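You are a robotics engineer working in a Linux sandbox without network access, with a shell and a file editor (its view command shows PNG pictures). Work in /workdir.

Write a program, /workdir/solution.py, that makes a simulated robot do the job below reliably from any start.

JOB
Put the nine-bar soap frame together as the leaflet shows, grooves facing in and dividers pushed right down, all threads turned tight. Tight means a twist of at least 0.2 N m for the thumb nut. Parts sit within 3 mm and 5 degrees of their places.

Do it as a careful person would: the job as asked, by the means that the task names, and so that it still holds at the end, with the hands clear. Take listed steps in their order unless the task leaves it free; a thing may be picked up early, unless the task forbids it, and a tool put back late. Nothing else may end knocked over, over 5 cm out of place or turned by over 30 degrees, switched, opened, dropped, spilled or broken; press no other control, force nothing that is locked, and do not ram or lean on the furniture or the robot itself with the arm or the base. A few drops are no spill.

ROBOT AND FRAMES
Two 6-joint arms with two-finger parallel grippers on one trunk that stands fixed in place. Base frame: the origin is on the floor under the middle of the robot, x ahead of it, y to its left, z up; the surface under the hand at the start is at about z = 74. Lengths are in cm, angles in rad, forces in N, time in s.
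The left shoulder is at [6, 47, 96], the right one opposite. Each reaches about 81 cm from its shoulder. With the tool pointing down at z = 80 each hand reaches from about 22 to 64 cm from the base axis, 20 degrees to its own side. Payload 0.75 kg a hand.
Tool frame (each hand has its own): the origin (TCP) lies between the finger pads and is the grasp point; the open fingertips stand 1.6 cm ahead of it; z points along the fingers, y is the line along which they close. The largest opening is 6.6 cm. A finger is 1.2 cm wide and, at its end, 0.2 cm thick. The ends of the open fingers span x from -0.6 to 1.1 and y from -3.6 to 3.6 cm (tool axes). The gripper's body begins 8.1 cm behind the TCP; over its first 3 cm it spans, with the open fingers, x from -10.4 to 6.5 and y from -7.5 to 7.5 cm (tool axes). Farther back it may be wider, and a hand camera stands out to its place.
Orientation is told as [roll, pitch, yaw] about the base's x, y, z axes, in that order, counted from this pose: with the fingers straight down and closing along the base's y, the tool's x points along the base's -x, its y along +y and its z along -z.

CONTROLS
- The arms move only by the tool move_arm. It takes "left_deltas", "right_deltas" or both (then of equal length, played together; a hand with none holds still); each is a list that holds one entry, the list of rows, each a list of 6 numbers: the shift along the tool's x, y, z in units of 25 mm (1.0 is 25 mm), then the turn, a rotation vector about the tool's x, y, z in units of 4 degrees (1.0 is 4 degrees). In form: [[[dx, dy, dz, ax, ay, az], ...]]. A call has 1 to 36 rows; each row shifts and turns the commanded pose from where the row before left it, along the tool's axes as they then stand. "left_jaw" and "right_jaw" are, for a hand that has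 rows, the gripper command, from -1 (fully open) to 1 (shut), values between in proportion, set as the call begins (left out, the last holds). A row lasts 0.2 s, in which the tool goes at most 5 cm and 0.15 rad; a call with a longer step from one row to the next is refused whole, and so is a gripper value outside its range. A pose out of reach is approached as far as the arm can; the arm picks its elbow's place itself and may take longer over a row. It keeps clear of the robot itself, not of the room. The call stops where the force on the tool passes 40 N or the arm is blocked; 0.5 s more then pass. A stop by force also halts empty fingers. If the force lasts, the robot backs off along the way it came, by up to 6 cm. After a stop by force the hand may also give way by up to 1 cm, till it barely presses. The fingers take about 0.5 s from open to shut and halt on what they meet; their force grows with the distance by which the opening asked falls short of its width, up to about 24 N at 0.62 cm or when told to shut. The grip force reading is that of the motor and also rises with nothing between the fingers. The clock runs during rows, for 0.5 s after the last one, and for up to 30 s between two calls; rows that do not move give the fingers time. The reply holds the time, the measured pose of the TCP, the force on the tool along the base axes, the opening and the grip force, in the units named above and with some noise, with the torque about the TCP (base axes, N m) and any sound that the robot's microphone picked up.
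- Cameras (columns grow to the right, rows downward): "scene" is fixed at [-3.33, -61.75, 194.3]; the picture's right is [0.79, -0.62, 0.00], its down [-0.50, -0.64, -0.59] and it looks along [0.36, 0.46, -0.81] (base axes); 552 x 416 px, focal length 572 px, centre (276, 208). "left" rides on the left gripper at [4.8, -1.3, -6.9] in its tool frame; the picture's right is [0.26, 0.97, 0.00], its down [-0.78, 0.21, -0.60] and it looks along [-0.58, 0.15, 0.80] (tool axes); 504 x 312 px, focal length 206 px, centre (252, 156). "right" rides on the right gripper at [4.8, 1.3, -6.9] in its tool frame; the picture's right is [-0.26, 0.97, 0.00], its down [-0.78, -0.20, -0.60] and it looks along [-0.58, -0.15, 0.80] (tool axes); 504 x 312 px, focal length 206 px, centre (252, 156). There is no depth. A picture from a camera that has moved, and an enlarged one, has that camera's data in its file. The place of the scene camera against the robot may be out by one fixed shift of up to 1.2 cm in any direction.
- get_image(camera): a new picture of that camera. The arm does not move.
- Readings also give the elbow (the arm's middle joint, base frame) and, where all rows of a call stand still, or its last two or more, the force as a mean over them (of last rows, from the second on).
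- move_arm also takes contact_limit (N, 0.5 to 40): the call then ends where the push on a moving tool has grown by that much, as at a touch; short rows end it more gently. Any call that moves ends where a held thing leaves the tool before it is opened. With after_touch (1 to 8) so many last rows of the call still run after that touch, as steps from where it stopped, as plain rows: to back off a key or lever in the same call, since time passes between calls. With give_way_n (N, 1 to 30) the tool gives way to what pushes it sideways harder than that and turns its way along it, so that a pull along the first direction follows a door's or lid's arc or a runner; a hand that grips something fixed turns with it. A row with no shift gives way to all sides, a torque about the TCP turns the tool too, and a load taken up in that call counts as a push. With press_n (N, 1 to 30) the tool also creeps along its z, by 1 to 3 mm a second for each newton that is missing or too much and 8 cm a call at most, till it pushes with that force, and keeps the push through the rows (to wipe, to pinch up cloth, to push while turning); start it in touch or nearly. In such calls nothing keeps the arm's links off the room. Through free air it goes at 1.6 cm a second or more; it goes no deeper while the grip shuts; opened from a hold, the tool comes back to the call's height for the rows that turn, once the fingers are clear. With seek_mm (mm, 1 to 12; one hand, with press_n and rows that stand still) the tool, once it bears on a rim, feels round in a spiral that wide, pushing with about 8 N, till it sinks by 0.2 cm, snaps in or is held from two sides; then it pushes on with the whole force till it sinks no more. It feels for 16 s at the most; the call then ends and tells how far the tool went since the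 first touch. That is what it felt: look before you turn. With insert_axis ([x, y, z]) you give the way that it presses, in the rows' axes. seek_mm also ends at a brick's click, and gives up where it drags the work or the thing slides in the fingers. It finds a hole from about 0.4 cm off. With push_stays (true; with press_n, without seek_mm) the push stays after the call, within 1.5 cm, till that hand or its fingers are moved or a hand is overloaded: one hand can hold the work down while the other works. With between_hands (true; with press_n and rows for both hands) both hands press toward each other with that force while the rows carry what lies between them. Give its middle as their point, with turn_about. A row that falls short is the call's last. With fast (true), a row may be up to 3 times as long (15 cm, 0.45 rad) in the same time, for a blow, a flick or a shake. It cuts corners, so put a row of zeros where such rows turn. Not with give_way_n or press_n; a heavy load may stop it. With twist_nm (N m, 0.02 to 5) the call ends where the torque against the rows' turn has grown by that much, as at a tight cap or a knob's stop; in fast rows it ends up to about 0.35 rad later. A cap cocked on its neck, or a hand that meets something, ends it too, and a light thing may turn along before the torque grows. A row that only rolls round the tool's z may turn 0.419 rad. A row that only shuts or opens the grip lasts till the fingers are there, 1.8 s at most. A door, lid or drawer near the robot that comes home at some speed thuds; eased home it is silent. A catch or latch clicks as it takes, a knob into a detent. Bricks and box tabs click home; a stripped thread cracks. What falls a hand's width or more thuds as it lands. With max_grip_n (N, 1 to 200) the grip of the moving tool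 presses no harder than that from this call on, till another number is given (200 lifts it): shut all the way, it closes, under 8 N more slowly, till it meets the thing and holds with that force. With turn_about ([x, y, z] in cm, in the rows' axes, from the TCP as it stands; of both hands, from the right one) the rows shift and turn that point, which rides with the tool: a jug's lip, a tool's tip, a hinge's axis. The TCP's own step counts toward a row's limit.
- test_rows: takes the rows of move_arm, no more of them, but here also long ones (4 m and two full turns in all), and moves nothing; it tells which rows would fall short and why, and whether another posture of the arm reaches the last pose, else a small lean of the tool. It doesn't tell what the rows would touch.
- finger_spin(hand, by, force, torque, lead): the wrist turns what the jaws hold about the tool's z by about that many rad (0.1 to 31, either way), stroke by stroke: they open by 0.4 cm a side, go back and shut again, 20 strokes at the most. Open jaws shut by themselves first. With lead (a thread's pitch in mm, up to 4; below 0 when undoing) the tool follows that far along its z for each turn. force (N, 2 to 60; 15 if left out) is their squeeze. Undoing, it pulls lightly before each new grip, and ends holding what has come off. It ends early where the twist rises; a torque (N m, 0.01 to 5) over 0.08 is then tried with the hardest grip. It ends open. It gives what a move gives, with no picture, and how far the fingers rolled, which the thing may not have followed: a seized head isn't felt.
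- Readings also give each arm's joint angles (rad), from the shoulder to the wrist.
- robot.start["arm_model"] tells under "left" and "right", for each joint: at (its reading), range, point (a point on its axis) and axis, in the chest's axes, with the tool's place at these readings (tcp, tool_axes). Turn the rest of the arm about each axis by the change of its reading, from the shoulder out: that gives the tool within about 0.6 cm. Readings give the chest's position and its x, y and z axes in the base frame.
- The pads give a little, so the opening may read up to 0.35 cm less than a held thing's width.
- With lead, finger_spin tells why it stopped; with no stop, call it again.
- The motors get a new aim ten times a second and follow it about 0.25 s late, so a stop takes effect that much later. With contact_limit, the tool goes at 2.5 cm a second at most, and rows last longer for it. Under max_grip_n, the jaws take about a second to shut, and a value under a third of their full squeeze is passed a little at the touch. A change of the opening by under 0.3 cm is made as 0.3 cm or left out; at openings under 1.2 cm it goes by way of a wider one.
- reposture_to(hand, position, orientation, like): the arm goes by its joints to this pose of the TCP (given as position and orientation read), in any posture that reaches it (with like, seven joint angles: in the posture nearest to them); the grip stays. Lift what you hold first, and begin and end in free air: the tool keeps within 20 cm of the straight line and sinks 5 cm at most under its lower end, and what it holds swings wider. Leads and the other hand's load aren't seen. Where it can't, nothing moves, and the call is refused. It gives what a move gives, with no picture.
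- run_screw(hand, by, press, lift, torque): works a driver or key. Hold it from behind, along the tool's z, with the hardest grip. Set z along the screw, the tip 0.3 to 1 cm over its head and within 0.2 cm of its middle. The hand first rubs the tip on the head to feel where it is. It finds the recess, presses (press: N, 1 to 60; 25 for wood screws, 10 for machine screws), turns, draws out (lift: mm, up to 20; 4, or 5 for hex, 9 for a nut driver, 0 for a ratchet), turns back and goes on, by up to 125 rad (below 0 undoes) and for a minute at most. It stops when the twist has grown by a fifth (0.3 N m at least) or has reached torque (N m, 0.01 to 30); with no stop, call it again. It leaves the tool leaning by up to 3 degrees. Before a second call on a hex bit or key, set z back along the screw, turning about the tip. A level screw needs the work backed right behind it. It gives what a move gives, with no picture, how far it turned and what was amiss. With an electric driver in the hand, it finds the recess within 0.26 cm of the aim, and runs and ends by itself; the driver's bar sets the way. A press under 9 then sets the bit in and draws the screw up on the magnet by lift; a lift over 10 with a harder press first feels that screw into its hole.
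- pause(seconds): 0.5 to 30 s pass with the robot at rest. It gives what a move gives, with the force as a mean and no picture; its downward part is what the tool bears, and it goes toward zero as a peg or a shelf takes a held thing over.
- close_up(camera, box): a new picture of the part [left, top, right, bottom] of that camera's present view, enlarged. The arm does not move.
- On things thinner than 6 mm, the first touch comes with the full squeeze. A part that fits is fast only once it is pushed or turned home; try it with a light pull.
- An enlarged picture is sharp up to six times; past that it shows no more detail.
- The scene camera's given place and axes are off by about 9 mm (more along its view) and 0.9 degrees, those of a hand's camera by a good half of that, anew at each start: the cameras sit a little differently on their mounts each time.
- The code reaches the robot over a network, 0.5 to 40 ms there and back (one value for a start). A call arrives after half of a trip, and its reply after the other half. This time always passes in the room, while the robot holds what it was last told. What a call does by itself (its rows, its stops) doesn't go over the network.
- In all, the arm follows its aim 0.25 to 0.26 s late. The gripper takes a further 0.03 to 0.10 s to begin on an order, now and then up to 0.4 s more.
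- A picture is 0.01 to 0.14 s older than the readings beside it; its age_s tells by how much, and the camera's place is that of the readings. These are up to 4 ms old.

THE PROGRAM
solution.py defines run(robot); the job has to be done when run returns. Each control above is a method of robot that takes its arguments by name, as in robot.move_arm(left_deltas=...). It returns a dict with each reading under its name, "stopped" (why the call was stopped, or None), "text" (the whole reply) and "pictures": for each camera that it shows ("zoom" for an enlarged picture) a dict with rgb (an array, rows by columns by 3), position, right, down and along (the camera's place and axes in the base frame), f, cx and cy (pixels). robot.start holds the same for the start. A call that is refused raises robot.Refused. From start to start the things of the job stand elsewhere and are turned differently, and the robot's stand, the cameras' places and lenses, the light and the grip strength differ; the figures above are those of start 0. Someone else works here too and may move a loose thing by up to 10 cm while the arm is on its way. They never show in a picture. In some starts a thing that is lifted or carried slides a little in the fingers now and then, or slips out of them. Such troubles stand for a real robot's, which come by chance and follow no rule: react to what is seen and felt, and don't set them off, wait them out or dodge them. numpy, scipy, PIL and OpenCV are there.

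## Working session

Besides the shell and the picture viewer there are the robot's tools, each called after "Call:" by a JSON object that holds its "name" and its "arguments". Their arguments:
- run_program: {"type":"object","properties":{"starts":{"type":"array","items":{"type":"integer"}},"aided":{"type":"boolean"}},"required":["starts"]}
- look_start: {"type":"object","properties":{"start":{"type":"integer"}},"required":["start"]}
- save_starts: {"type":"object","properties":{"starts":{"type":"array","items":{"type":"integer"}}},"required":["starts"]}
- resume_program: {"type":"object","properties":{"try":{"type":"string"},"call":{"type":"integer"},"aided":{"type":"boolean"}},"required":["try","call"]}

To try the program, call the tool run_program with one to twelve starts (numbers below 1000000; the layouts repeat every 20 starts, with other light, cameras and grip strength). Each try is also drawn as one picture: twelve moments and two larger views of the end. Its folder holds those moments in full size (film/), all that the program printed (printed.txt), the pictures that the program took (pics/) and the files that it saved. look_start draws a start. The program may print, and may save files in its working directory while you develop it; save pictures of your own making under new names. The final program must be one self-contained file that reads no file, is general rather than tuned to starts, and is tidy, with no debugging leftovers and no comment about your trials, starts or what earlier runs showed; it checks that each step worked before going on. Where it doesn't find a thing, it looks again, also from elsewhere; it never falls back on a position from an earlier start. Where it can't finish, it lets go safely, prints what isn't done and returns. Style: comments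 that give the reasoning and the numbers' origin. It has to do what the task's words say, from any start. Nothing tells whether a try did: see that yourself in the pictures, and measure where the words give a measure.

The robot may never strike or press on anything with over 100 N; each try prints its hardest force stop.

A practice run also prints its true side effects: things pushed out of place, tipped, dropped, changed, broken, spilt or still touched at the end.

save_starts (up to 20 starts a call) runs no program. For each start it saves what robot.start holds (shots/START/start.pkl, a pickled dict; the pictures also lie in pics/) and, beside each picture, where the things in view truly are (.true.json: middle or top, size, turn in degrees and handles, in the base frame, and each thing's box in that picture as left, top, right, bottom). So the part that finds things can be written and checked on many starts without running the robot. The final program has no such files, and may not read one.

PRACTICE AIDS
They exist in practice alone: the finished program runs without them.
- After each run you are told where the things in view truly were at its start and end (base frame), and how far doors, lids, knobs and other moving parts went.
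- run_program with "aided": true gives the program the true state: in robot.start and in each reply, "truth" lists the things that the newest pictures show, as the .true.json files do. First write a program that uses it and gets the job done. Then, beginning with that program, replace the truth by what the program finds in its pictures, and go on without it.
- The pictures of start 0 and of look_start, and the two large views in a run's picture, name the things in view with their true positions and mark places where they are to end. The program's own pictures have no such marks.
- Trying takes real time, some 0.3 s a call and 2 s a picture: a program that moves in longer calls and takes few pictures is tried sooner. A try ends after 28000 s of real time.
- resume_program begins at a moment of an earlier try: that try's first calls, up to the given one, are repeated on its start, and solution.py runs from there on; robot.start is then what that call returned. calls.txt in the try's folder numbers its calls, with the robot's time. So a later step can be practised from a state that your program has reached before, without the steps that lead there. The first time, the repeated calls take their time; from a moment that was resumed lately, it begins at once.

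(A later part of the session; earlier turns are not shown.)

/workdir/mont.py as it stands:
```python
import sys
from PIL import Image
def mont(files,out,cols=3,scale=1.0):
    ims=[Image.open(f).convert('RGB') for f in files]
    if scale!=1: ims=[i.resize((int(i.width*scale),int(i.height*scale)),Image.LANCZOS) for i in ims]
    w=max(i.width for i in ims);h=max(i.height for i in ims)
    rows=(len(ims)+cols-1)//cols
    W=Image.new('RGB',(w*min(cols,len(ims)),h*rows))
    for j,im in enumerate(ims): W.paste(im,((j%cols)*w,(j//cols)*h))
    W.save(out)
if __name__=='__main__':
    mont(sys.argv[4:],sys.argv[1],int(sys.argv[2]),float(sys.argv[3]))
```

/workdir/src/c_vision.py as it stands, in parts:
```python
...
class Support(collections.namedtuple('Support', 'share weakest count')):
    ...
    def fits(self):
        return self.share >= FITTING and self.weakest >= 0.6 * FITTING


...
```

```bash
cd /workdir && tail -n +321 src/i_job.py; cat devhook.py
```

```text
        # If it comes to stand on that edge, 4 mm high, it is lifted and pressed against them harder.
        for outward in (0.06, 0.3) if part.kind in WALLS else (0.0,):
            aim = seat @ pose(-outward * Y)
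            if outward > 0.1:
                self.line(arm, self.over(arm, aim, 0.9), 0.5)
            self.line(arm, self.over(arm, aim, -0.4), 0.7)
            if self.off_seat(part, seat)[:, 2].min() < 1.0:
                # The arm is a spring of 3 to 20 N per cm, by its posture: aiming 1.3 cm deeper is a firm, safe push.
                # It ends slack, or a finger would spring against the part as it opens, and drag it up.
                push = [self.over(arm, aim, -depth) for depth in (0.8, 1.3, 1.3, 1.3)]
                self.play({arm: [arm.joints_for(T) for T in push + [self.over(arm, seat, -0.6), self.over(arm, seat, 0)]]})
            self.note('down', self.off_seat(part, seat).ravel())
            if np.abs(self.off_seat(part, seat)).max() > 0.3:
                self.measure(part, 2.5)
                self.note('down seen', self.off_seat(part, seat).ravel())
            heights = self.off_seat(part, seat)[:, 2]
            if heights.min() < 0.3 or heights.max() > 0.7:
                break
        return np.abs(heights).max() < 0.35

    def insert(self, arm, seat):
        """Brings the held part into its seat. Where it catches, it is drawn out and lined up anew."""
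        part, entry = arm.held, ENTRY[arm.held.kind]
        # A wall has guides on its outer side only, and its foot can catch on them; so it enters a little farther in.
        way_in = seat @ pose(0.12 * Y * (part.kind in WALLS))
        arm.goal = self.over(arm, seat, 0)
        self.travel(arm, arm.within_reach(self.over(arm, seat, entry + 3.0)))
        guides = apply(self.base.T @ pose(entry * Z) @ seat, part.shape.corners)
        self.stand_by(self.other(arm), guides, [self.over(arm, seat, height) for height in (entry + 0.7, entry + 3.0, 0)])
        for _ in range(4):
            self.line_up(arm, way_in)
            if self.enter(arm, way_in) and self.push_home(arm, seat):
                return
            self.line(arm, shifted(arm.hand.T, (entry + 1.5 - self.off_seat(part, seat)[:, 2].min()) * Z), 1.0)
        raise Trouble(f'the {part.kind} does not go down between its guides')

    def book(self, part):
        """Notes a part as fitted if it sits in a free seat. A nut stands 0.6 cm high till it is turned down."""
        for k, seat in enumerate(SEATS[part.kind]):
            own = min((seat, seat @ HALF_TURN), key=lambda T: np.abs(self.off_seat(part, T)).max())
            miss = self.off_seat(part, own)
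            if (self.seated[part.kind][k] is None and part.T[2, 2] > 0.98 and np.abs(miss[:, :2]).max() < 0.3
                    and np.abs(miss[:, 2]).max() < (1.0 if part.kind == 'nut' else 0.3)):
                self.note('seated', part.kind, miss.ravel(), truth_near(self, part))
                self.seated[part.kind][k] = part
                part.hand_to(self.base)
                if part.kind != 'nut':
                    # Its guides hold it to within a millimetre, which makes it a landmark for the next parts.
                    part.local = seat
                    self.belief.reset(part, doubt((0.06, 0.04, 0.02), (0.7, 0.1, 0.2)))
                return True
        return False

    def check_seat(self, arm, part, seat):
        """Sees whether a part that was let go sits in its seat.

        From straight above, its height may seem 4 mm off. So if it looks wrong, a look from the side has the last word.
        """
        for from_side in (False, True):
            if from_side:
                across = part.T[:3, 1] * np.sign(part.T[:3, 1] @ (part.at - arm.mount.at))
                azimuth = np.arctan2(across[1], across[0])
                self.view_from(arm, part.middle, azimuth, 50, 24) or self.view_from(arm, part.middle, azimuth + np.pi, 60, 24)
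                self.distrust(0.04)
            part.local = seat @ pose(0.6 * Z * (part.kind == 'nut'))
            self.belief.reset(part, doubt((0.1, 0.1, 0.25), (1.5, 1.0, 0.4)))
            seen = self.measure(part, 0.0)
            self.note('check', from_side, self.off_seat(part, seat).ravel())
            if seen and self.book(part):
                return
        raise Trouble(f'the {part.kind} does not sit in its place') if seen else Lost(part)

    def fit_next(self, kind):
        """Brings one more part of a kind to a free seat, or at least a step nearer to it."""
        base = self.base
        # A part that lies in or on the frame would be in the way of the others, so it comes first.
        parts = self.loose(kind)
        parts = list(filter(self.holder, parts)) or [part for part in parts if self.over_base(part.middle)] or parts
        starts = [(part, part.T) for part in parts]
        free = [k for k, part in enumerate(self.seated[kind]) if part is None]
        goals, relays = [base.T @ SEATS[kind][k] for k in free], [base.T @ T for T in RELAYS.get(kind, ())]
        relays = [T for T in relays if gap([Body(kind, shifted(T, 0.3 * Z))], self.loose(kind)) > 0.5]
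        plan = direct = self.cheapest(starts, goals, self.arms)
        for arm, T in itertools.product(self.arms, relays):
            first = self.cheapest(starts, [T], [arm]) if plan.cost > RELAY_COST + 1.0 else NO_PLAN
            if first.cost + RELAY_COST < plan.cost:
                onward = min((self.cheapest([(Body(kind), first.goal)], goals, [next_arm]) for next_arm in self.arms), key=cost_of)
                plan = min(plan, first._replace(cost=first.cost + RELAY_COST + onward.cost), key=cost_of)
        if plan.cost == np.inf:
            return self.stow(parts[0], []) if self.holder(parts[0]) else self.turn_upright(parts, goals + relays)
        arm, part, seat = plan.arm, plan.part, inverse(base.T) @ plan.goal
        self.note('plan', kind, arm.name, round(plan.cost, 1), plan is direct, show(plan.grip.T))
        self.pick(plan)
        if plan is not direct:
            return self.put_down(arm, base.T @ seat, base)
        self.insert(arm, seat)
        self.let_go(arm, base)
        self.check_seat(arm, part, seat)

    def strokes_for(self, arm, nut):
        """For each lean of the hand, the longest clockwise stroke with a nut on its stud: (cost, arm, grip, angles).

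        Upright, the wrist gives nearly a full turn. At a far stud the hand has to lean, which leaves a part of one.
        """
        strokes = []
        for lean in np.outer((0, 8, 16, 23, 30, 36, 42), (DEG, -DEG)).ravel()[1:]:
            grip, runs, last = Grip(0.65 * Z, -Z, Y, lean, 2.6, 0), [[]], np.zeros(6)
            for angle in -np.arange(72) * 10 * DEG:
                U = flat(*nut.at, angle) @ grip.T
                q, fits = arm.joints_for(U), strain(arm, U) < 1.5
                runs += [[]] * bool(not fits or np.abs(q - last).max() > 0.6)
                runs[-1], last = runs[-1] + [angle] * bool(fits), q
            angles = max(runs, key=len)
            if len(angles) > 3:
                strokes.append((-(len(angles) - 1) * (1 - 1.3 * lean ** 2), arm, grip, angles))
        return strokes

    def is_tight(self, nut):
        """Whether the wrist has felt a nut tight: once by a wide margin, or three times by a smaller one.

        A reading is good to about 0.03 N m. Between 0.25 and 0.6 N m, by the nut's angle, the fingers slip round it.
        """
        twists = np.sort(self.twists.get(nut, []) + [0.0] * 3)
        return twists[-1] > TIGHT + 0.15 or twists[-3] > TIGHT + 0.05

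    def tighten(self, nut, seat):
        """Runs a nut down its stud, stroke by stroke, till the wrist feels it tight."""
        base = self.base
        for _, arm, grip, angles in sorted((own for arm in self.arms for own in self.strokes_for(arm, nut)), key=cost_of):
            if all(self.room(arm, nut, flat(*nut.at, angle), grip) > 0.1 for angle in angles[::3]):
                break
        else:
            raise Trouble('no hand can turn the nut on this stud')
        first, last, upright = angles[0], angles[-1], -grip.T[2, 2]
        height, turned, angle = np.clip(self.off_seat(nut, seat)[0, 2], 0, 0.65), 0.0, first
        self.note('tighten', arm.name, show(grip.T), round(first - last, 2), height)

        def at(angle, lift=0.0):
            sunk = min(turned * PITCH / (2 * np.pi), height)
            return flat(*apply(base.T, seat[:3, 3] + (height - sunk + lift) * Z), angle) @ grip.T

        def arc(start, end, pace, lift=0.0):
            return [arm.joints_for(at(angle, lift)) for angle in np.linspace(start, end, int(abs(end - start) / pace) + 2)[1:]]

        arm.goal = at(first)
        self.travel(arm, arm.within_reach(at(first, 4.0)), {arm: WIDEST})
        self.stand_by(self.other(arm), nut.corners, [at(angle) for angle in np.linspace(first, last, 9)])
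        if not self.measure(nut) and nut not in self.twists:
            raise Lost(nut)
        self.line(arm, at(first), 1.0, {arm: grip.opening})
        while not self.is_tight(nut) and turned < MOST_TURNING:
            self.settle(arm, at(angle))
            self.shut_on(arm, nut, grip)
            twists, walked = self.twists.setdefault(nut, []), 0.0
            # Fingers that slip round a snug nut walk off it sideways, and have to take hold anew in time.
            while not self.is_tight(nut) and angle > last + 0.05 and walked < 0.35:
                # Once the nut bears, the twist grows by up to 0.5 N m per rad; so it is read after every short piece.
                bears = max(twists[-6:], default=0.0) > 0.1
                piece = min(0.2 if bears else max((height - 0.18) * 2 * np.pi / PITCH - turned, 0.7), angle - last)
                aims = arm.aims_along(arc(angle, angle - piece, 0.3 if first - last > 5.0 else 0.15, -0.1))[:-1]
                if self.play({arm: aims}, rest=0, fast=True) or arm.width < 2.0:
                    raise Trouble('the fingers came off the nut')
                angle, turned = angle - piece, turned + piece
                twists.append((-arm.torque @ arm.hand.T[:3, 2] - WRIST_FRICTION * (upright > 0.98)) / upright)
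                walked = abs(step_between(at(angle), arm.hand.T)[0]) * (bears or twists[-1] > 0.1)
                if bears or twists[-1] > 0.1: self.note('twist', round(turned, 1), round(twists[-1], 2), arm.width, show(inverse(at(angle)) @ arm.hand.T))
            self.play({arm: [arm.q]}, {arm: grip.opening}, rest=2)
            if not self.is_tight(nut):
                if angle < last + 0.6:
                    self.follow({arm: arc(angle, first, 0.3)}, fast=True)
                    angle = first
                self.belief.loosen(base, NUDGED * (0.5, 0.5, 0, 0, 0, 0.5) * (3 if walked else 1))
                self.belief.loosen(nut, doubt((0.01, 0.01, 0.1), (0.1, 0.1, 15.0)))
                self.fit(list(filter(None, [self.picture(self.other(arm).camera, base.corners)])))
        self.back_off(arm, grip.opening)
        nut.local = seat @ pose(max(height - turned * PITCH / (2 * np.pi), 0) * Z)
        self.belief.reset(nut, doubt((0.03, 0.03, 0.25), (0.5, 0.5, 15.0)))
        self.belief.loosen(base, NUDGED * (2, 2, 0, 0, 0, 2))
        self.measure(nut, 0.0)
        self.note('tight', round(turned, 1), np.sort(self.twists[nut])[-3:], self.off_seat(nut, seat)[0], truth_near(self, nut))
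        if not self.is_tight(nut) or self.off_seat(nut, seat)[0, 2] > 0.3:
            del self.twists[nut][:]
            raise Trouble(f'after {turned:.0f} rad the nut is not tight on its bar')
        self.tight.append(nut)

    def next_step(self):
        """Does the first thing that is still to be done; False when nothing is."""
        for arm in self.arms:
            arm.goal = None
        if self.front is None or self.surveys < 2 and self.missing() and not any(self.seated['side']):
            self.survey()
            return True
        if not any(self.seated['side']) and not any(part.parent is self.base or self.holder(part) for part in self.all_of('side')):
            goal, in_way = self.place_for_base()
            self.note('base goal', goal is not None and show(goal), in_way)
            in_way = [arm.held for arm in self.arms if arm.held] or in_way
            if in_way:
                self.stow(in_way[0], self.way_of_base(self.base.T if goal is None else goal))
                return True
            if goal is not None:
                self.pull_base(goal)
                return True
        for kind in ORDER:
            if None in self.seated[kind]:
                if self.loose(kind):
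                    self.fit_next(kind)
                else:
                    self.survey()
                    if not self.loose(kind):
                        raise Trouble(f'a {kind} is nowhere to be seen')
                return True
        for nut, seat in zip(self.seated['nut'], SEATS['nut']):
            if nut not in self.tight:
                self.tighten(nut, seat)
                return True
        return False

    def draw_clear(self):
        """Lifts the hands out of whatever they were at. Gives the parts that have slipped out of them."""
        self.call('pause', seconds=1.0)
        slipped = []
        for arm in self.arms:
            if self.has_slipped(arm):
                arm.held.hand_to(None)
                slipped, arm.held = slipped + [arm.held], None
        low = [arm for arm in self.arms if arm.hand.at[2] < TABLE_Z + 13]
        for arm in low:
            arm.aim = arm.q
            if not arm.held:
                self.jaws(arm, min(arm.width + 1.2, WIDEST))
        for arm in low:
            if arm.held:
                self.line(arm, arm.within_reach(shifted(arm.hand.T, 6.0 * Z)), 1.0)
            else:
                self.back_off(arm, arm.width)
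        return slipped

    def recover(self, trouble):
        """After a step went wrong: draws the hands clear and looks for whatever went missing."""
        for arm in self.arms:
            arm.failures += [] if arm.goal is None else [arm.goal]
            arm.goal = None
        lost = self.draw_clear() + trouble.parts
        # The fault may also lie in what has been learnt about the arms and the cameras.
        self.distrust(0.3 if any(part.kind == 'base' for part in lost) else 0.08)
        for part in dict.fromkeys(lost):
            if not self.holder(part) and part in self.things:
                self.relocate(part)
        for part in self.loose(*ORDER):
            if not self.holder(part):
                self.book(part)

    def progress(self):
        return len(self.tight) + sum(part is not None for parts in self.seated.values() for part in parts)

    def work(self):
        """Works through the steps. Gives the last trouble if MOST_TRIES steps in a row have added nothing to the frame."""
        pending, last, tries, reached = None, None, 0, 0
        while tries < MOST_TRIES:
            try:
                if pending:
                    handled, pending = pending, None
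                    self.recover(handled)
                if not self.next_step():
                    return None
                self.checkpoint()
            except Trouble as trouble:
                self.note('TROUBLE', trouble)
                pending, last, tries = trouble, trouble, tries + 1
            tries, reached = (tries + 1 if self.progress() <= reached else 0), max(reached, self.progress())
        return last or Trouble('the parts could not be brought nearer to their places')

    def withdraw(self):
        """Puts down whatever is still in a hand, and draws both arms back."""
        for attempt in range(4):
            with contextlib.suppress(Trouble):
                self.draw_clear()
                for arm in self.arms:
                    if arm.held and attempt == 0:
                        self.stow(arm.held, [])
                    if arm.held:
                        self.lay_down(arm)
                for arm in self.arms:
                    self.park(arm)
                return

    def undone(self):
        return [f'{parts.count(None)} {kind}(s) not in place' for kind, parts in self.seated.items() if None in parts] + [
            f'{STOCK["nut"] - len(self.tight)} nut(s) not tight'] * (len(self.tight) < STOCK['nut'])


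def do_job(job):
    try:
        trouble = job.work()
    except Exception as error:      # whatever went wrong, the hands still have to let go and draw back
        trouble = error
    job.withdraw()
    if trouble:
        print(f'Not done: {", ".join(job.undone())}. Last trouble: {trouble}.')
    else:
        print('The frame is together and all nuts are tight.')


def run(robot):
    do_job(Job(robot))


# ---- development only ----
import pickle, time, os, base64, zlib, traceback
T0=time.time();NCALL=[0]
np.set_printoptions(suppress=True,linewidth=200,precision=2)
def overlay(view,bodies,scene):
    im=cv2.resize(np.clip(view.rgb,0,255).astype(np.uint8),None,fx=2,fy=2,interpolation=cv2.INTER_CUBIC)
    m=Marks(view,bodies,scene,spacing=5) if bodies else None
    if m and m.count:
        m.search(np.maximum(3,3*m.errors()))
        for p,a in zip(m.origin,m.hits()):
            cv2.circle(im,tuple(int(round(v*8)) for v in (p+.5)*2-.5),9,(0,255,0) if a else (255,0,255),-1,cv2.LINE_AA,3)
    return im
_call=Cell.call
TRUTH={}
def lean_reply(r): return {**{a:b for a,b in r.items() if a!='pictures'},'pictures':{n:{**p,'rgb':int(np.asarray(p['rgb']).sum())} for n,p in (r.get('pictures') or {}).items()}}
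def record(control,k,r):
    if not OFFLINE:
        with open('replies.pkl','ab') as f: pickle.dump((NCALL[0],control,k,lean_reply(r)),f)
OFFLINE=False
def call(self,control,**k):
    NCALL[0]+=1;r=_call(self,control,**k);record(control,k,r);self.last={**getattr(self,'last',{}),**{a:b for a,b in r.items() if a!='pictures'}}
    if r.get('stopped'): say('stopped:',r['stopped'])
    for line in r.get('text','').split('\n'):
        if 'sound' in line.lower() or 'heard' in line.lower(): say('TEXT',line[:200])
    return r
Cell.call=call
LOGF=open('log.txt','w')
def say(*a): print(f'[{NCALL[0]} {time.time()-T0:.0f}s]',*a,file=LOGF,flush=True)
Cell.note=lambda self,*a:say(*a)
Cell.verbose=False
_fit=Cell.fit
def fit(self,views,subjects=()):
    r=_fit(self,views,subjects)
    for view in in_turn(views):
        im=overlay(view,self.things,self.scene)
        cv2.putText(im,f'{getattr(view,"n",0)} {self.cameras[view.camera]} '+' '.join(f'{b.kind}:{v[0]:.2f}/{v[1]:.2f}/{v[2]}' for b,v in r.items()),(5,22),0,.75,(255,255,0),2)
        n=getattr(view,'n',NCALL[0]);cv2.imwrite(f'o{n:04d}.jpg',im[...,::-1],[1,80])
    return r
Cell.fit=fit
_picture=Cell.picture
def picture(self,*a):
    v=_picture(self,*a)
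    if v: v.n=NCALL[0]
    return v
Cell.picture=picture
KIND={'frame base':'base','frame side':'side','frame end':'end','long divider':'long divider','cross divider':'cross divider','clamp bar':'bar','thumb nut':'nut'}
def truth_list(r):
    t=r.get('truth') or []
    return t['things'] if isinstance(t,dict) else t
def truth_near(c,part):
    ts=[t for t in truth_list(c.last) if KIND.get(t['name'])==part.kind]
    if not ts: return ''
    t=min(ts,key=lambda t:norm(part.middle-t['centre']));return f"TRUE {t['centre']} y{t['yaw']} t{t['tilt']}"
def show(T):
    s=step_between(np.eye(4),T);return f'{s[:3]} {s[3:]/DEG}'
Body.__repr__=lambda b:b.kind
def _flat(o,memo):
    if id(o) in memo: return ('ref',memo[id(o)])
    if isinstance(o,Shape): return ('shape',[k for k,v in SHAPES.items() if v is o][0])
    if type(o).__name__ in('Body','Linkage','Arm','Belief','View','Job','Grip'):
        memo[id(o)]=len(memo);i=memo[id(o)]
        return ('obj',type(o).__name__,i,[(k,_flat(v,memo)) for k,v in o.__dict__.items() if k not in('robot','rgb','blurred','last')])
    if isinstance(o,(list,tuple)): return (type(o).__name__,[_flat(v,memo) for v in o])
    if isinstance(o,dict): return ('dict',[(_flat(k,memo),_flat(v,memo)) for k,v in o.items()])
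    return ('raw',o)
def _build(t,memo):
    if t[0]=='ref': return memo[t[1]]
    if t[0]=='shape': return SHAPES[t[1]]
    if t[0]=='obj':
        o=memo[t[2]]=object.__new__(globals()[t[1]])
        for k,v in t[3]: o.__dict__[k]=_build(v,memo)
        return o
    if t[0] in('list','tuple'): return {'list':list,'tuple':tuple}[t[0]](_build(v,memo) for v in t[1])
    if t[0]=='dict': return {_build(k,memo):_build(v,memo) for k,v in t[1]}
    return t[1]
def checkpoint(self):
    open(f'ck{NCALL[0]:04d}.bin','wb').write(zlib.compress(pickle.dumps((NCALL[0],_flat(self,{})))));say('checkpoint t',self.last.get('t'))
Job.checkpoint=checkpoint
_recover=Job.recover
def recover(self,trouble):
    self.lost=(getattr(trouble,'parts',[]) or [None])[0]
    if not OFFLINE: open(f'tr{NCALL[0]:04d}.bin','wb').write(zlib.compress(pickle.dumps((NCALL[0],_flat(self,{})))))
    _recover(self,trouble)
Job.recover=recover
def load_job(data,robot):
    NCALL[0],t=pickle.loads(zlib.decompress(data));job=_build(t,{});job.robot=robot;return job
RESUME=None
_work=Job.work
def work(self):
    try: return _work(self)
    except Exception:
        say(traceback.format_exc()[-1200:]);raise
Job.work=work
def run(robot):
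    record('start',{},robot.start)
    try:
        if RESUME: job=load_job(base64.b64decode(RESUME),robot)
        else:
            job=Job(robot)
        (globals().get('experiment') or do_job)(job)
    except Exception:
        say(traceback.format_exc()[-900:])
    say('end');print(open('log.txt').read()[-150:])
```

```bash
cd /workdir && cat lg.sh; ls runs | tail -14; ./lg.sh 034_start184 270 345 | cut -c1-230
```

```text
#!/bin/sh
# lg.sh run from to
awk -F'[][ ]' -v a=$2 -v b=$3 '$2>=a && $2<=b' runs/$1/log.txt | grep -v -E "servo|twist" | sed 's/array//g; s/  */ /g; s/ [0-9]*s\]/]/; s/np.float64//g' | cut -c1-150
033_start171
033_start173
034_start180
034_start181
034_start183
034_start184
034_start185
034_start186
034_start187
034_start188
034_start189
034_start192
034_start194
034_start197
[273] judged {base: ([ 0.78, 0.75, 1664. ]), long divider: ([ 0.98, 0.98, 437. ])}
[273] over long divider [-0.09 -0.14 4.69 -0.09 -0.13 4.73]
[279] judged {base: ([ 0.69, 0.62, 1596. ]), long divider: ([ 0.95, 0.92, 440. ])}
[279] entered [ 0.03 -0.07 3.27 0.03 -0.03 3.27]
[281] down [-0.09 0.13 -0.01 -0.09 0.17 0.12]
[287] judged {base: ([ 0.83, 0.82, 1782. ]), long divider: ([ 0.9 , 0.89, 544. ])}
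[287] seated long divider [-0.13 0.19 0.06 -0.13 0.16 0.05] TRUE [36.2, -0.6, 78.1] y1.0 t0
[287] checkpoint t 526.9
[287] plan cross divider right 0.0 True [0.35 0. 3.85] [ 0. 180. 0.]
[289] judged {base: ([ 0.84, 0.81, 259. ]), cross divider: ([ 0.89, 0.82, 97. ])}
[291] judged {base: ([ 0.9 , 0.85, 178. ]), cross divider: ([ 0.83, 0.73, 110. ])}
[295] shut cross divider 0.23 [ 0.03 0.03 -0. ] [0.23 0.06 0.36]
[298] stand by left 0.7 True
[302] judged {base: ([ 0.8 , 0.78, 2184. ]), cross divider: ([ 0.42, 0.38, 346. ])}
[305] in hand [0.14 0.18 0.28 0.47 0.63 0.6 0.28 0.23 0.24]
[308] judged {base: ([ 0.8 , 0.78, 2160. ]), cross divider: ([ 0.33, 0.24, 343. ])}
[308] TROUBLE a cross divider is not where it was
[310] plan cross divider right 0.3 True [0.35 0. 3.85] [ 0. 180. 0.]
[313] stand by left 0.7 True
[317] judged {base: ([ 0.8 , 0.77, 2386. ]), cross divider: ([ 0.33, 0.27, 405. ])}
[320] in hand [0.3 0.29 0.33 0.47 0.53 0.42 0.28 0.23 0.24]
[323] judged {base: ([ 0.8 , 0.79, 2369. ]), cross divider: ([ 0.34, 0.26, 421. ])}
[323] TROUBLE a cross divider is not where it was
[325] plan cross divider right 3.1 True [0.35 0. 3.85] [ 0. 180. 0.]
[328] stand by left 0.7 True
[332] judged {base: ([ 0.82, 0.79, 1750. ]), cross divider: ([ 0.72, 0.7 , 334. ])}
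[332] over cross divider [-0.02 -0.43 7.57 -0.02 -0.66 7.91]
[335] judged {base: ([ 0.83, 0.82, 955. ]), cross divider: ([ 0.96, 0.95, 336. ])}
[335] over cross divider [-0.19 0.27 4.28 -0.18 0.13 4.37]
[338] judged {base: ([ 0.83, 0.82, 987. ]), cross divider: ([ 0.96, 0.95, 332. ])}
[338] over cross divider [-0.09 0.11 4.62 -0.09 0.12 4.67]
```

```bash
cd /workdir && ./lg.sh 034_start192 660 760 | cut -c1-200
```

```text
[665] judged {base: ([ 0.88, 0.84, 591. ]), nut: ([ 0.85, 0.83, 161. ])}
[665] entered [0.12 0.16 1.36 0.12 0.16 1.36]
[668] judged {base: ([ 0.86, 0.86, 532. ]), nut: ([ 0.9 , 0.88, 145. ])}
[668] over nut [-0.3 -0.4 1.81 -0.3 -0.4 1.81]
[672] judged {base: ([ 0.84, 0.82, 624. ]), nut: ([ 0.8 , 0.77, 188. ])}
[672] entered [-0.05 -0.03 0.8 -0.05 -0.03 0.8 ]
[678] judged {base: ([ 0.86, 0.82, 705. ]), nut: ([ 0.88, 0.86, 199. ])}
[678] seated nut [-0.03 0.02 0.63 -0.03 0.02 0.63] TRUE [29.8, -14.2, 82.8] y-30.0 t0
[678] checkpoint t 1250.6
[678] plan nut left 0.0 True [-0.25 0.25 2.1 ] [166.3 -68.88 0. ]
[680] judged {base: ([ 0.8 , 0.78, 278. ]), nut: ([ 0.99, 0.9 , 48. ])}
[682] judged {base: ([ 0.87, 0.85, 136. ]), nut: ([ 0.97, 0.92, 50. ])}
[685] shut nut 2.46 [ 0. -0.01 -0.05] [-0.14 0.05 0.26]
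[688] stand by right 0.61 True
[692] judged {base: ([ 0.88, 0.85, 963. ]), nut: ([ 0.72, 0.7 , 181. ])}
[692] over nut [ 0.16 -0.15 4.34 0.16 -0.15 4.34]
[696] judged {base: ([ 0.9 , 0.87, 1063. ]), nut: ([ 0.67, 0.63, 180. ])}
[696] over nut [ 0.02 -0.07 2.14 0.02 -0.07 2.14]
[702] judged {base: ([ 0.86, 0.83, 1099. ]), nut: ([ 0.61, 0.56, 171. ])}
[705] in hand [0.5 0.56 0.5 0.53 0.46 0.45 0.49 0.41 0.41]
[708] judged {base: ([ 0.86, 0.84, 1167. ]), nut: ([ 0.67, 0.52, 140. ])}
[708] entered [-0.27 0.25 1.45 -0.27 0.25 1.45]
[712] wider base [ 0.53 0.49 1158. ] [ 0.68 0.67 1155. ]
[712] wider nut [ 0.33 0.34 144. ] [ 0.5 0.44 133. ]
[712] judged {base: ([ 0.68, 0.67, 1168. ]), nut: ([ 0.5 , 0.44, 133. ])}
[715] in hand [0.32 0.46 0.49 0.5 0.54 0.5 0.44 0.43 0.41]
[718] wider base [ 0.51 0.45 1445. ] [ 0.64 0.61 1443. ]
[718] judged {base: ([ 0.64, 0.61, 1443. ]), nut: ([ 0.42, 0.23, 147. ])}
[718] TROUBLE a nut is not where it was
[720] plan nut left 0.0 True [-0.66 0.64 0.97] [143.52 -55.67 55.89]
[721] stand by right 0.78 True
[724] wider base [ 0.07 0.11 259. ] [ 0.49 0.34 152. ]
[724] judged {base: ([ 0.49, 0.34, 152. ]), nut: ([ 0.4 , 0.39, 142. ])}
[727] in hand [0.4 0.38 0.43 0.36 0.45 0.47 0.58 0.6 0.56]
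[729] wider base [ 0.1 0.13 207. ] [ 0.54 0.41 322. ]
[729] judged {base: ([ 0.54, 0.41, 322. ]), nut: ([ 0.93, 0.91, 136. ])}
[729] over nut [ 0.94 -0.13 7.45 0.94 -0.13 7.45]
[732] judged {base: ([ 0.73, 0.72, 917. ]), nut: ([ 0.95, 0.92, 133. ])}
[732] over nut [1.6 1.55 2.7 1.6 1.55 2.7 ]
[735] judged {base: ([ 0.79, 0.78, 687. ]), nut: ([ 0.8 , 0.78, 123. ])}
[735] over nut [0.2 0.11 2.37 0.2 0.11 2.37]
[741] judged {base: ([ 0.84, 0.82, 723. ]), nut: ([ 0.78, 0.78, 114. ])}
[741] entered [ 0.04 -0.05 0.66 0.04 -0.05 0.66]
[747] judged {base: ([ 0.81, 0.76, 698. ]), nut: ([ 0.95, 0.91, 220. ])}
[747] seated nut [-0.03 -0. 0.64 -0.03 -0. 0.64] TRUE [28.6, 10.9, 82.8] y-152.0 t0
[747] checkpoint t 1353.0
[747] plan nut right 4.0 False [0.25 0.25 2.1 ] [ 68.88 -166.3 -0. ]
[751] judged {base: ([ 0.81, 0.76, 193. ]), nut: ([ 0.98, 0.9 , 48. ])}
[753] judged {base: ([ 0.74, 0.72, 132. ]), nut: ([ 0.97, 0.92, 49. ])}
[756] shut nut 2.6 [-0.07 -0.02 0.04] [ 0.02 -0.22 -0.12]
[758] stand by left 0.71 True
```

```bash
cd /workdir && cat ov.py; python3 ov.py 034_start184 3 0.55 300-308 315-317 && echo ok
```

```text
import sys,glob
from mont import mont
run="/tmp/ov" if sys.argv[1]=="off" else sorted(glob.glob("runs/*"+sys.argv[1]+"*"))[-1];fs=sorted(glob.glob(run+'/o*.jpg'))
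sel=[]
for a in sys.argv[4:]:
    lo,_,hi=a.partition('-');sel+=[f for f in fs if int(lo)<=int(f[-8:-4])<=int(hi or lo)]
print(run,[f[-8:-4] for f in sel]);mont(sel,'view/a.png',int(sys.argv[2]),float(sys.argv[3]))
runs/034_start184 ['0300', '0301', '0302', '0306', '0307', '0308', '0315', '0316', '0317']
ok
```

View /workdir/view/a.png

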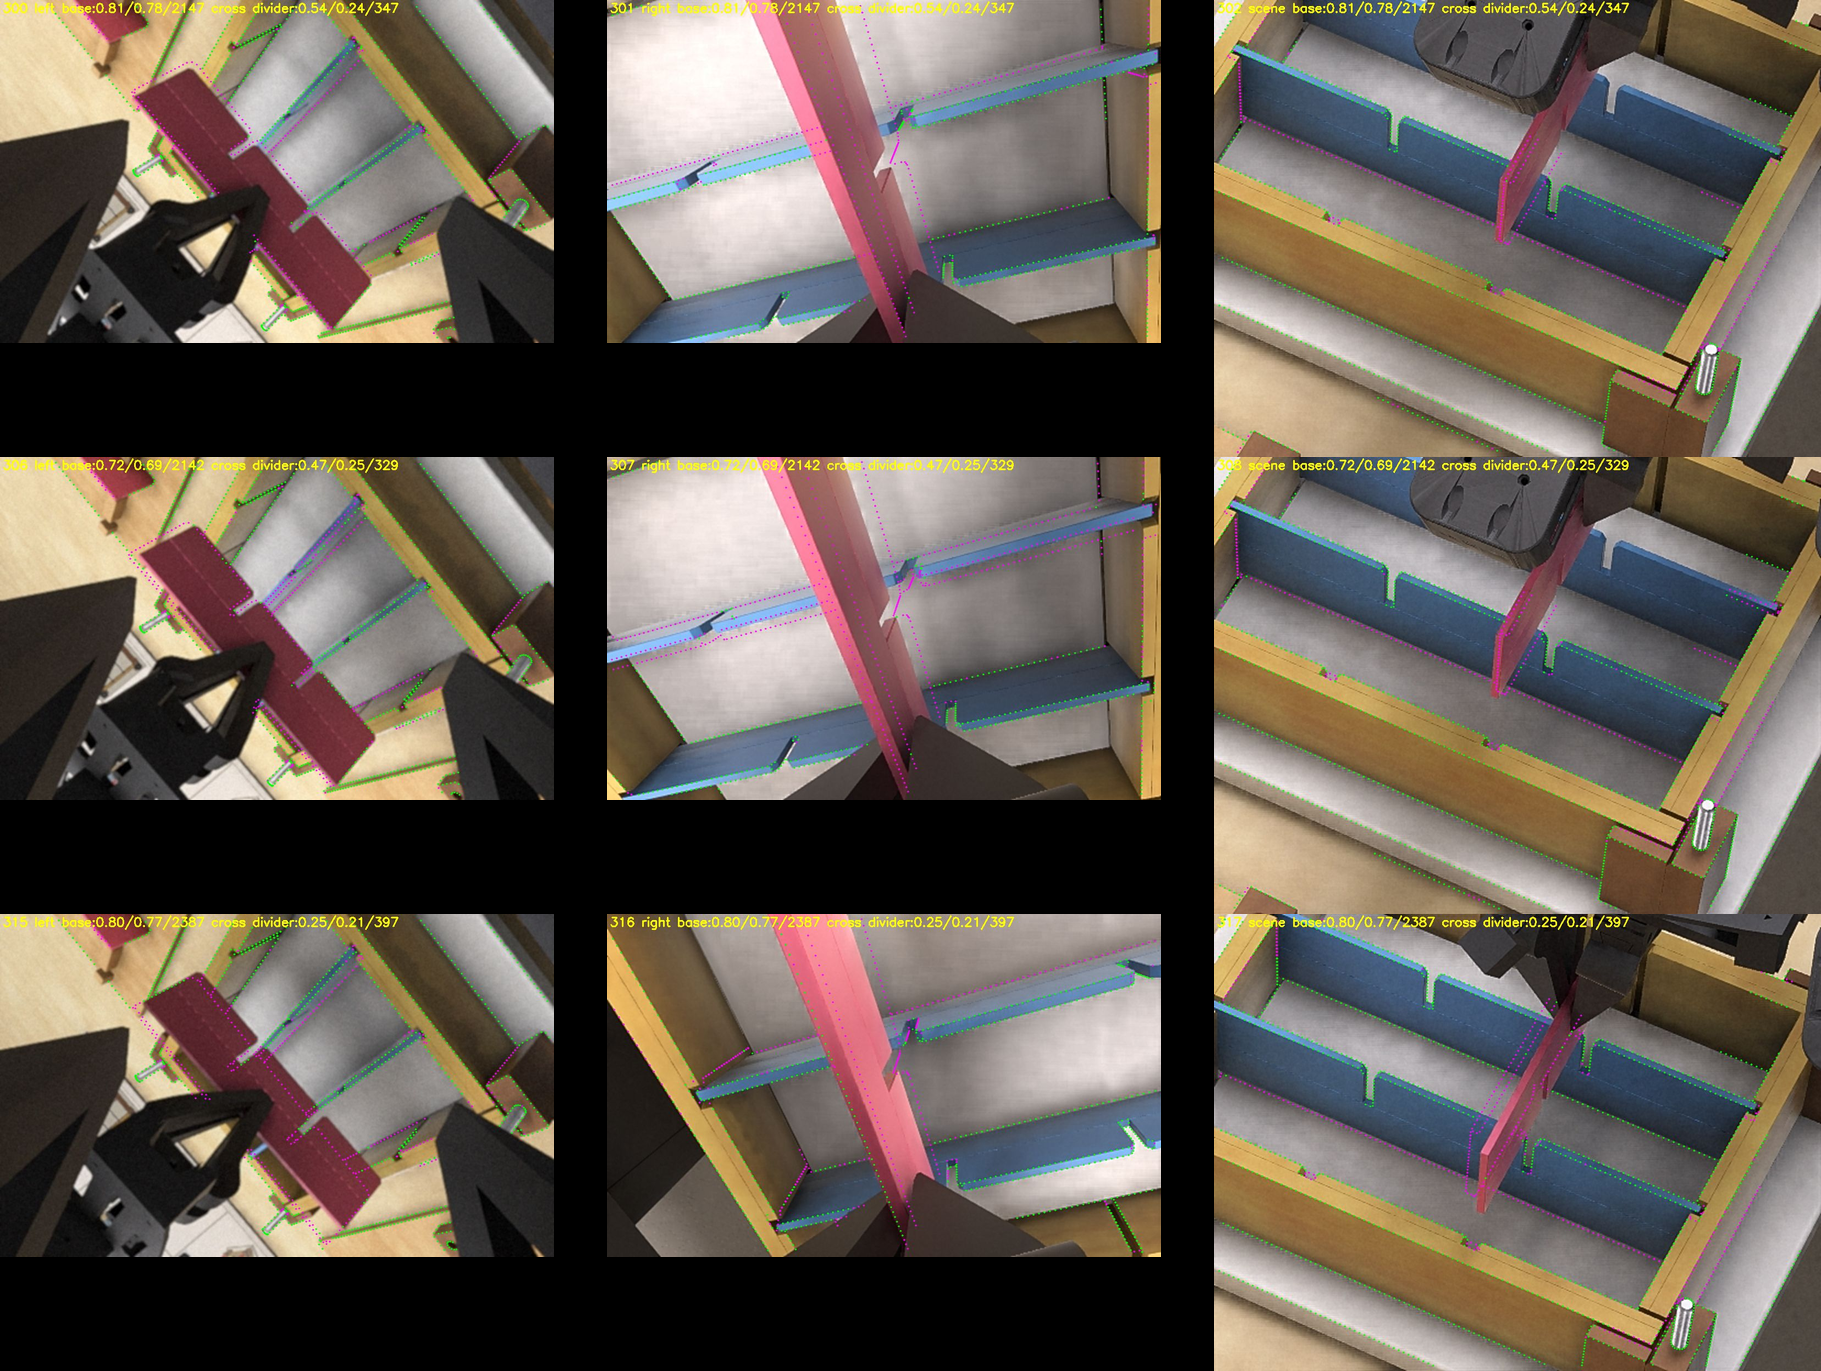

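```bash
cd /workdir && python3 ov.py 034_start192 4 0.45 690-692 694-696 700-702 706-708 710-712 722-724 && awk -F'[][ ]' '$2>=688 && $2<=721' runs/034_start192/log.txt | cut -c1-150
```

```text
runs/034_start192 ['0690', '0691', '0692', '0694', '0695', '0696', '0700', '0701', '0702', '0706', '0707', '0708', '0710', '0711', '0712', '0723', '0724']
[688 1732s] stand by right 0.61 True
[692 1740s] judged {base: array([  0.88,   0.85, 963.  ]), nut: array([  0.72,   0.7 , 181.  ])}
[692 1740s] over nut [ 0.16 -0.15  4.34  0.16 -0.15  4.34]
[696 1749s] judged {base: array([   0.9 ,    0.87, 1063.  ]), nut: array([  0.67,   0.63, 180.  ])}
[696 1749s] over nut [ 0.02 -0.07  2.14  0.02 -0.07  2.14]
[696 1749s] servo [ 0.02 -0.07  2.14  0.02 -0.07  2.14]
[697 1750s] servo [-0.08 -0.08  1.56 -0.08 -0.08  1.56]
[698 1751s] servo [-0.   -0.02  1.04 -0.   -0.02  1.04]
[699 1752s] servo [-0.01 -0.02  0.62 -0.01 -0.02  0.62]
[702 1757s] judged {base: array([   0.86,    0.83, 1099.  ]), nut: array([  0.61,   0.56, 171.  ])}
[705 1762s] in hand [0.5  0.56 0.5  0.53 0.46 0.45 0.49 0.41 0.41]
[708 1767s] judged {base: array([   0.86,    0.84, 1167.  ]), nut: array([  0.67,   0.52, 140.  ])}
[708 1767s] entered [-0.27  0.25  1.45 -0.27  0.25  1.45]
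[712 1780s] wider base [   0.53    0.49 1158.  ] [   0.68    0.67 1155.  ]
[712 1782s] wider nut [  0.33   0.34 144.  ] [  0.5    0.44 133.  ]
[712 1782s] judged {base: array([   0.68,    0.67, 1168.  ]), nut: array([  0.5 ,   0.44, 133.  ])}
[715 1788s] in hand [0.32 0.46 0.49 0.5  0.54 0.5  0.44 0.43 0.41]
[718 1796s] wider base [   0.51    0.45 1445.  ] [   0.64    0.61 1443.  ]
[718 1799s] judged {base: array([   0.64,    0.61, 1443.  ]), nut: array([  0.42,   0.23, 147.  ])}
[718 1799s] TROUBLE a nut is not where it was
[720 1808s] plan nut left 0.0 True [-0.66  0.64  0.97] [143.52 -55.67  55.89]
[721 1813s] stand by right 0.78 True
```

View /workdir/view/a.png

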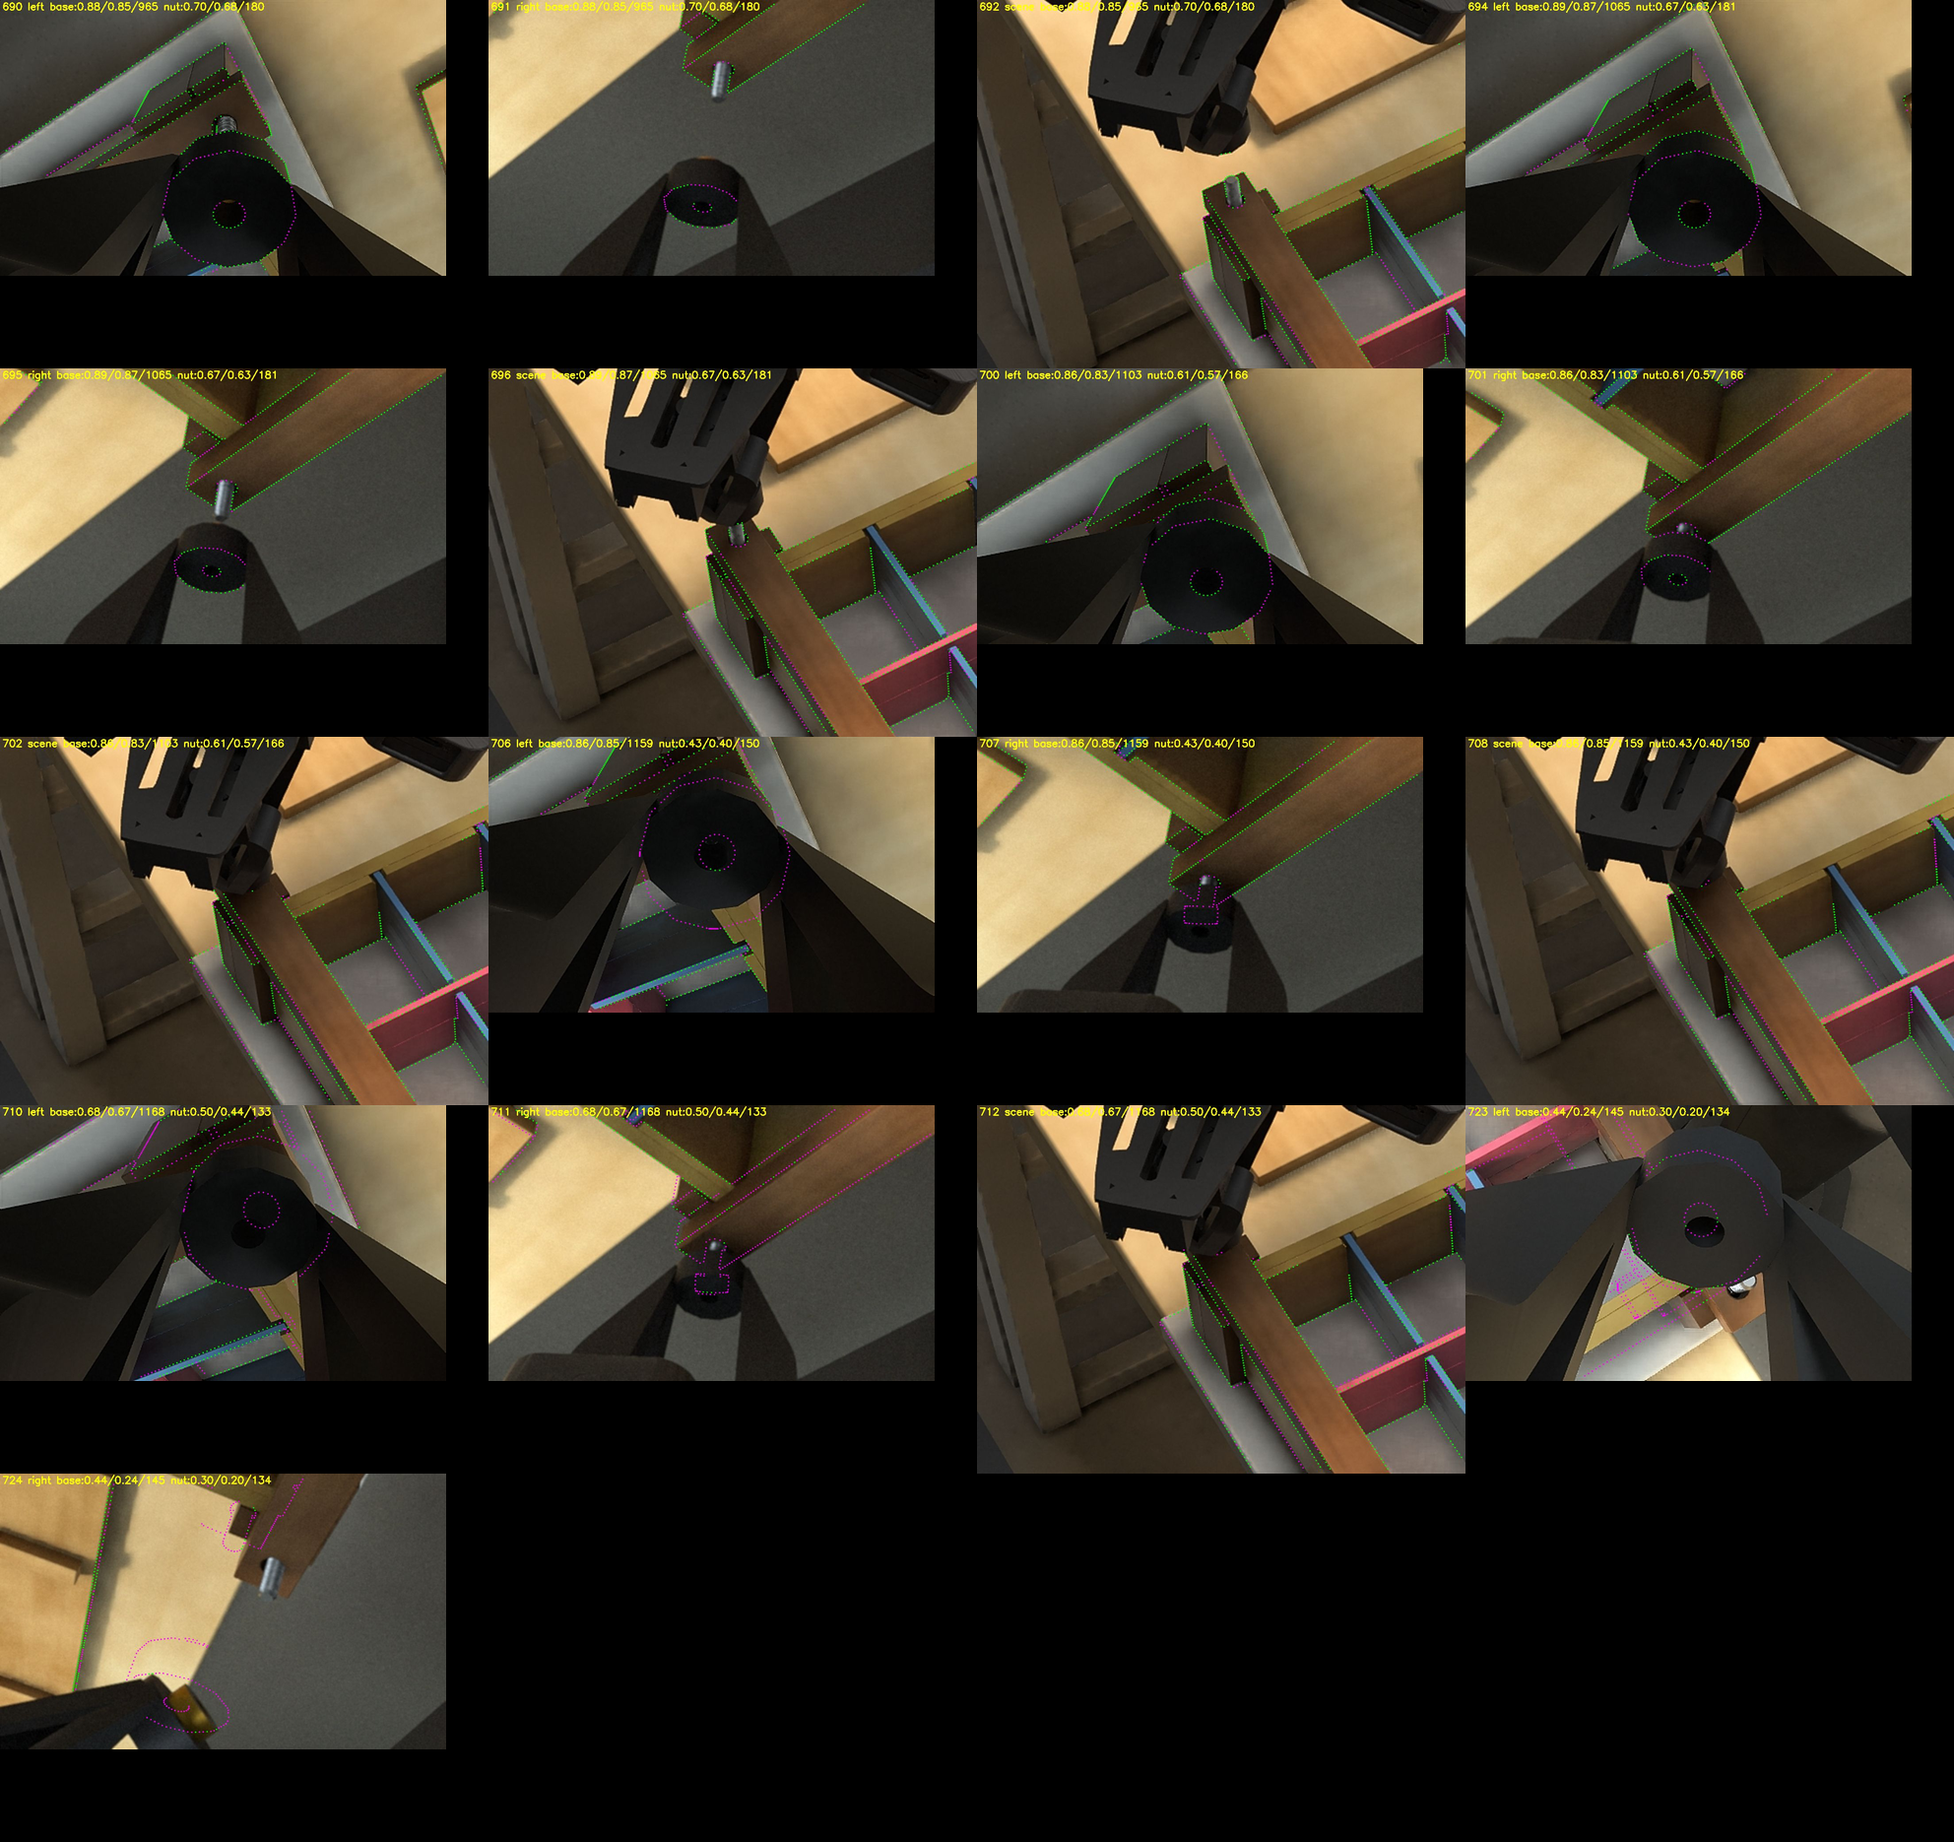

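```bash
cd /workdir && cat > /tmp/p.py <<'E'
import glob,re
import numpy as np
def sup(line):
    m=re.findall(r'([a-z ]+): array\(\[([^\]]*)\]\)',line)
    return {k.strip():[float(x) for x in v.split(',')] for k,v in m}
for f in sorted(glob.glob('runs/0[23]*/log.txt')):
    if int(f[5:8])<24: continue
    L=open(f).read().split('\n')
    for i,l in enumerate(L):
        if 'in hand' in l:
            b=[x for x in L[max(i-3,0):i] if 'judged' in x]; a=[x for x in L[i+1:i+6] if 'judged' in x]
            if not b or not a: continue
            b,a=sup(b[-1]),sup(a[0])
            k=[x for x in b if x!='base']
            if not k or k[0] not in a: continue
            k=k[0];w=lambda s:min(s[0],s[1]+.15);fits=lambda s:s[0]>=.55 and s[1]>=.33
            if fits(b[k]): print(f[5:18],l.split()[0],k,b[k],a[k],'d=%.2f'%(w(a[k])-w(b[k])), 'TAKEN' if fits(a[k]) and w(a[k])>w(b[k])+.05 else '')
E
python3 - < /tmp/p.py | cut -c1-140
```

```text
029_start83/l [546 nut [0.61, 0.56, 241.0] [0.6, 0.55, 250.0] d=-0.01 
029_start99/l [382 bar [0.62, 0.61, 376.0] [0.82, 0.81, 371.0] d=0.20 TAKEN
030_start100/ [575 nut [0.61, 0.58, 242.0] [0.61, 0.59, 244.0] d=0.00 
030_start104/ [169 end [0.57, 0.55, 280.0] [0.58, 0.57, 269.0] d=0.01 
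030_start114/ [437 nut [0.6, 0.61, 187.0] [0.58, 0.57, 212.0] d=-0.02 
032_start142/ [301 end [0.72, 0.4, 302.0] [0.81, 0.51, 334.0] d=0.11 TAKEN
032_start142/ [309 end [0.77, 0.44, 283.0] [0.71, 0.34, 315.0] d=-0.10 
032_start148/ [271 side [0.64, 0.34, 421.0] [0.65, 0.34, 412.0] d=0.00 
032_start148/ [281 side [0.65, 0.33, 395.0] [0.65, 0.38, 397.0] d=0.05 
032_start148/ [291 side [0.65, 0.38, 401.0] [0.65, 0.36, 400.0] d=-0.02 
032_start148/ [319 side [0.67, 0.34, 398.0] [0.66, 0.32, 400.0] d=-0.02 
032_start148/ [329 side [0.65, 0.33, 399.0] [0.66, 0.35, 399.0] d=0.02 
032_start148/ [356 side [0.67, 0.34, 404.0] [0.64, 0.32, 408.0] d=-0.02 
032_start154/ [252 end [0.55, 0.52, 544.0] [0.6, 0.52, 549.0] d=0.05 
032_start154/ [633 long divider [0.7, 0.45, 495.0] [0.79, 0.64, 457.0] d=0.19 TAKEN
033_start163/ [180 side [0.64, 0.42, 412.0] [0.83, 0.82, 489.0] d=0.26 TAKEN
034_start180/ [332 cross divider [0.61, 0.51, 288.0] [0.63, 0.54, 300.0] d=0.02 
034_start187/ [299 cross divider [0.59, 0.47, 243.0] [0.64, 0.56, 260.0] d=0.05 
034_start192/ [468 cross divider [0.57, 0.57, 317.0] [0.59, 0.59, 310.0] d=0.02 
034_start192/ [705 nut [0.61, 0.56, 171.0] [0.67, 0.52, 140.0] d=0.06 TAKEN
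```

```bash
cd /workdir && awk -F'[][ ]' '$2>=1000 && $2<=1075' runs/034_start189/log.txt | cut -c1-150
```

```text
[1002 1886s] shut nut 2.57 [-0.22  0.7   0.35] [39.14  0.54 53.96]
[1008 1894s] shut nut 2.57 [-0.24  0.65  0.3 ] [38.6  -0.16 53.29]
[1015 1901s] shut nut 2.41 [-0.23  0.61  0.32] [38.77  0.27 52.99]
[1021 1909s] shut nut 2.57 [-0.47  0.49  0.08] [39.07  0.05 53.43]
[1032 1920s] shut nut 2.41 [-0.5   0.53 -0.1 ] [39.53 -0.16 53.5 ]
[1041 1932s] shut nut 2.54 [-0.49  0.58  0.23] [45.11 -0.29 61.75]
[1047 1941s] shut nut 2.57 [-0.49  0.73  0.35] [51.74 -0.1  70.94]
[1058 1952s] shut nut 2.41 [-0.21  0.89  0.96] [51.42 -0.08 71.44]
[1062 1958s] TROUBLE the left hand stays 1.7 cm short of [56.  3. 84.]
[1067 1961s] tighten left [-0.63  0.    2.46] [  0. 144.   0.] 0.87 0.3372877888991752
[1068 1963s] stand by right 0.9 True
[1070 1965s] judged {base: array([  0.94,   0.93, 530.  ]), nut: array([  0.87,   0.85, 237.  ])}
```

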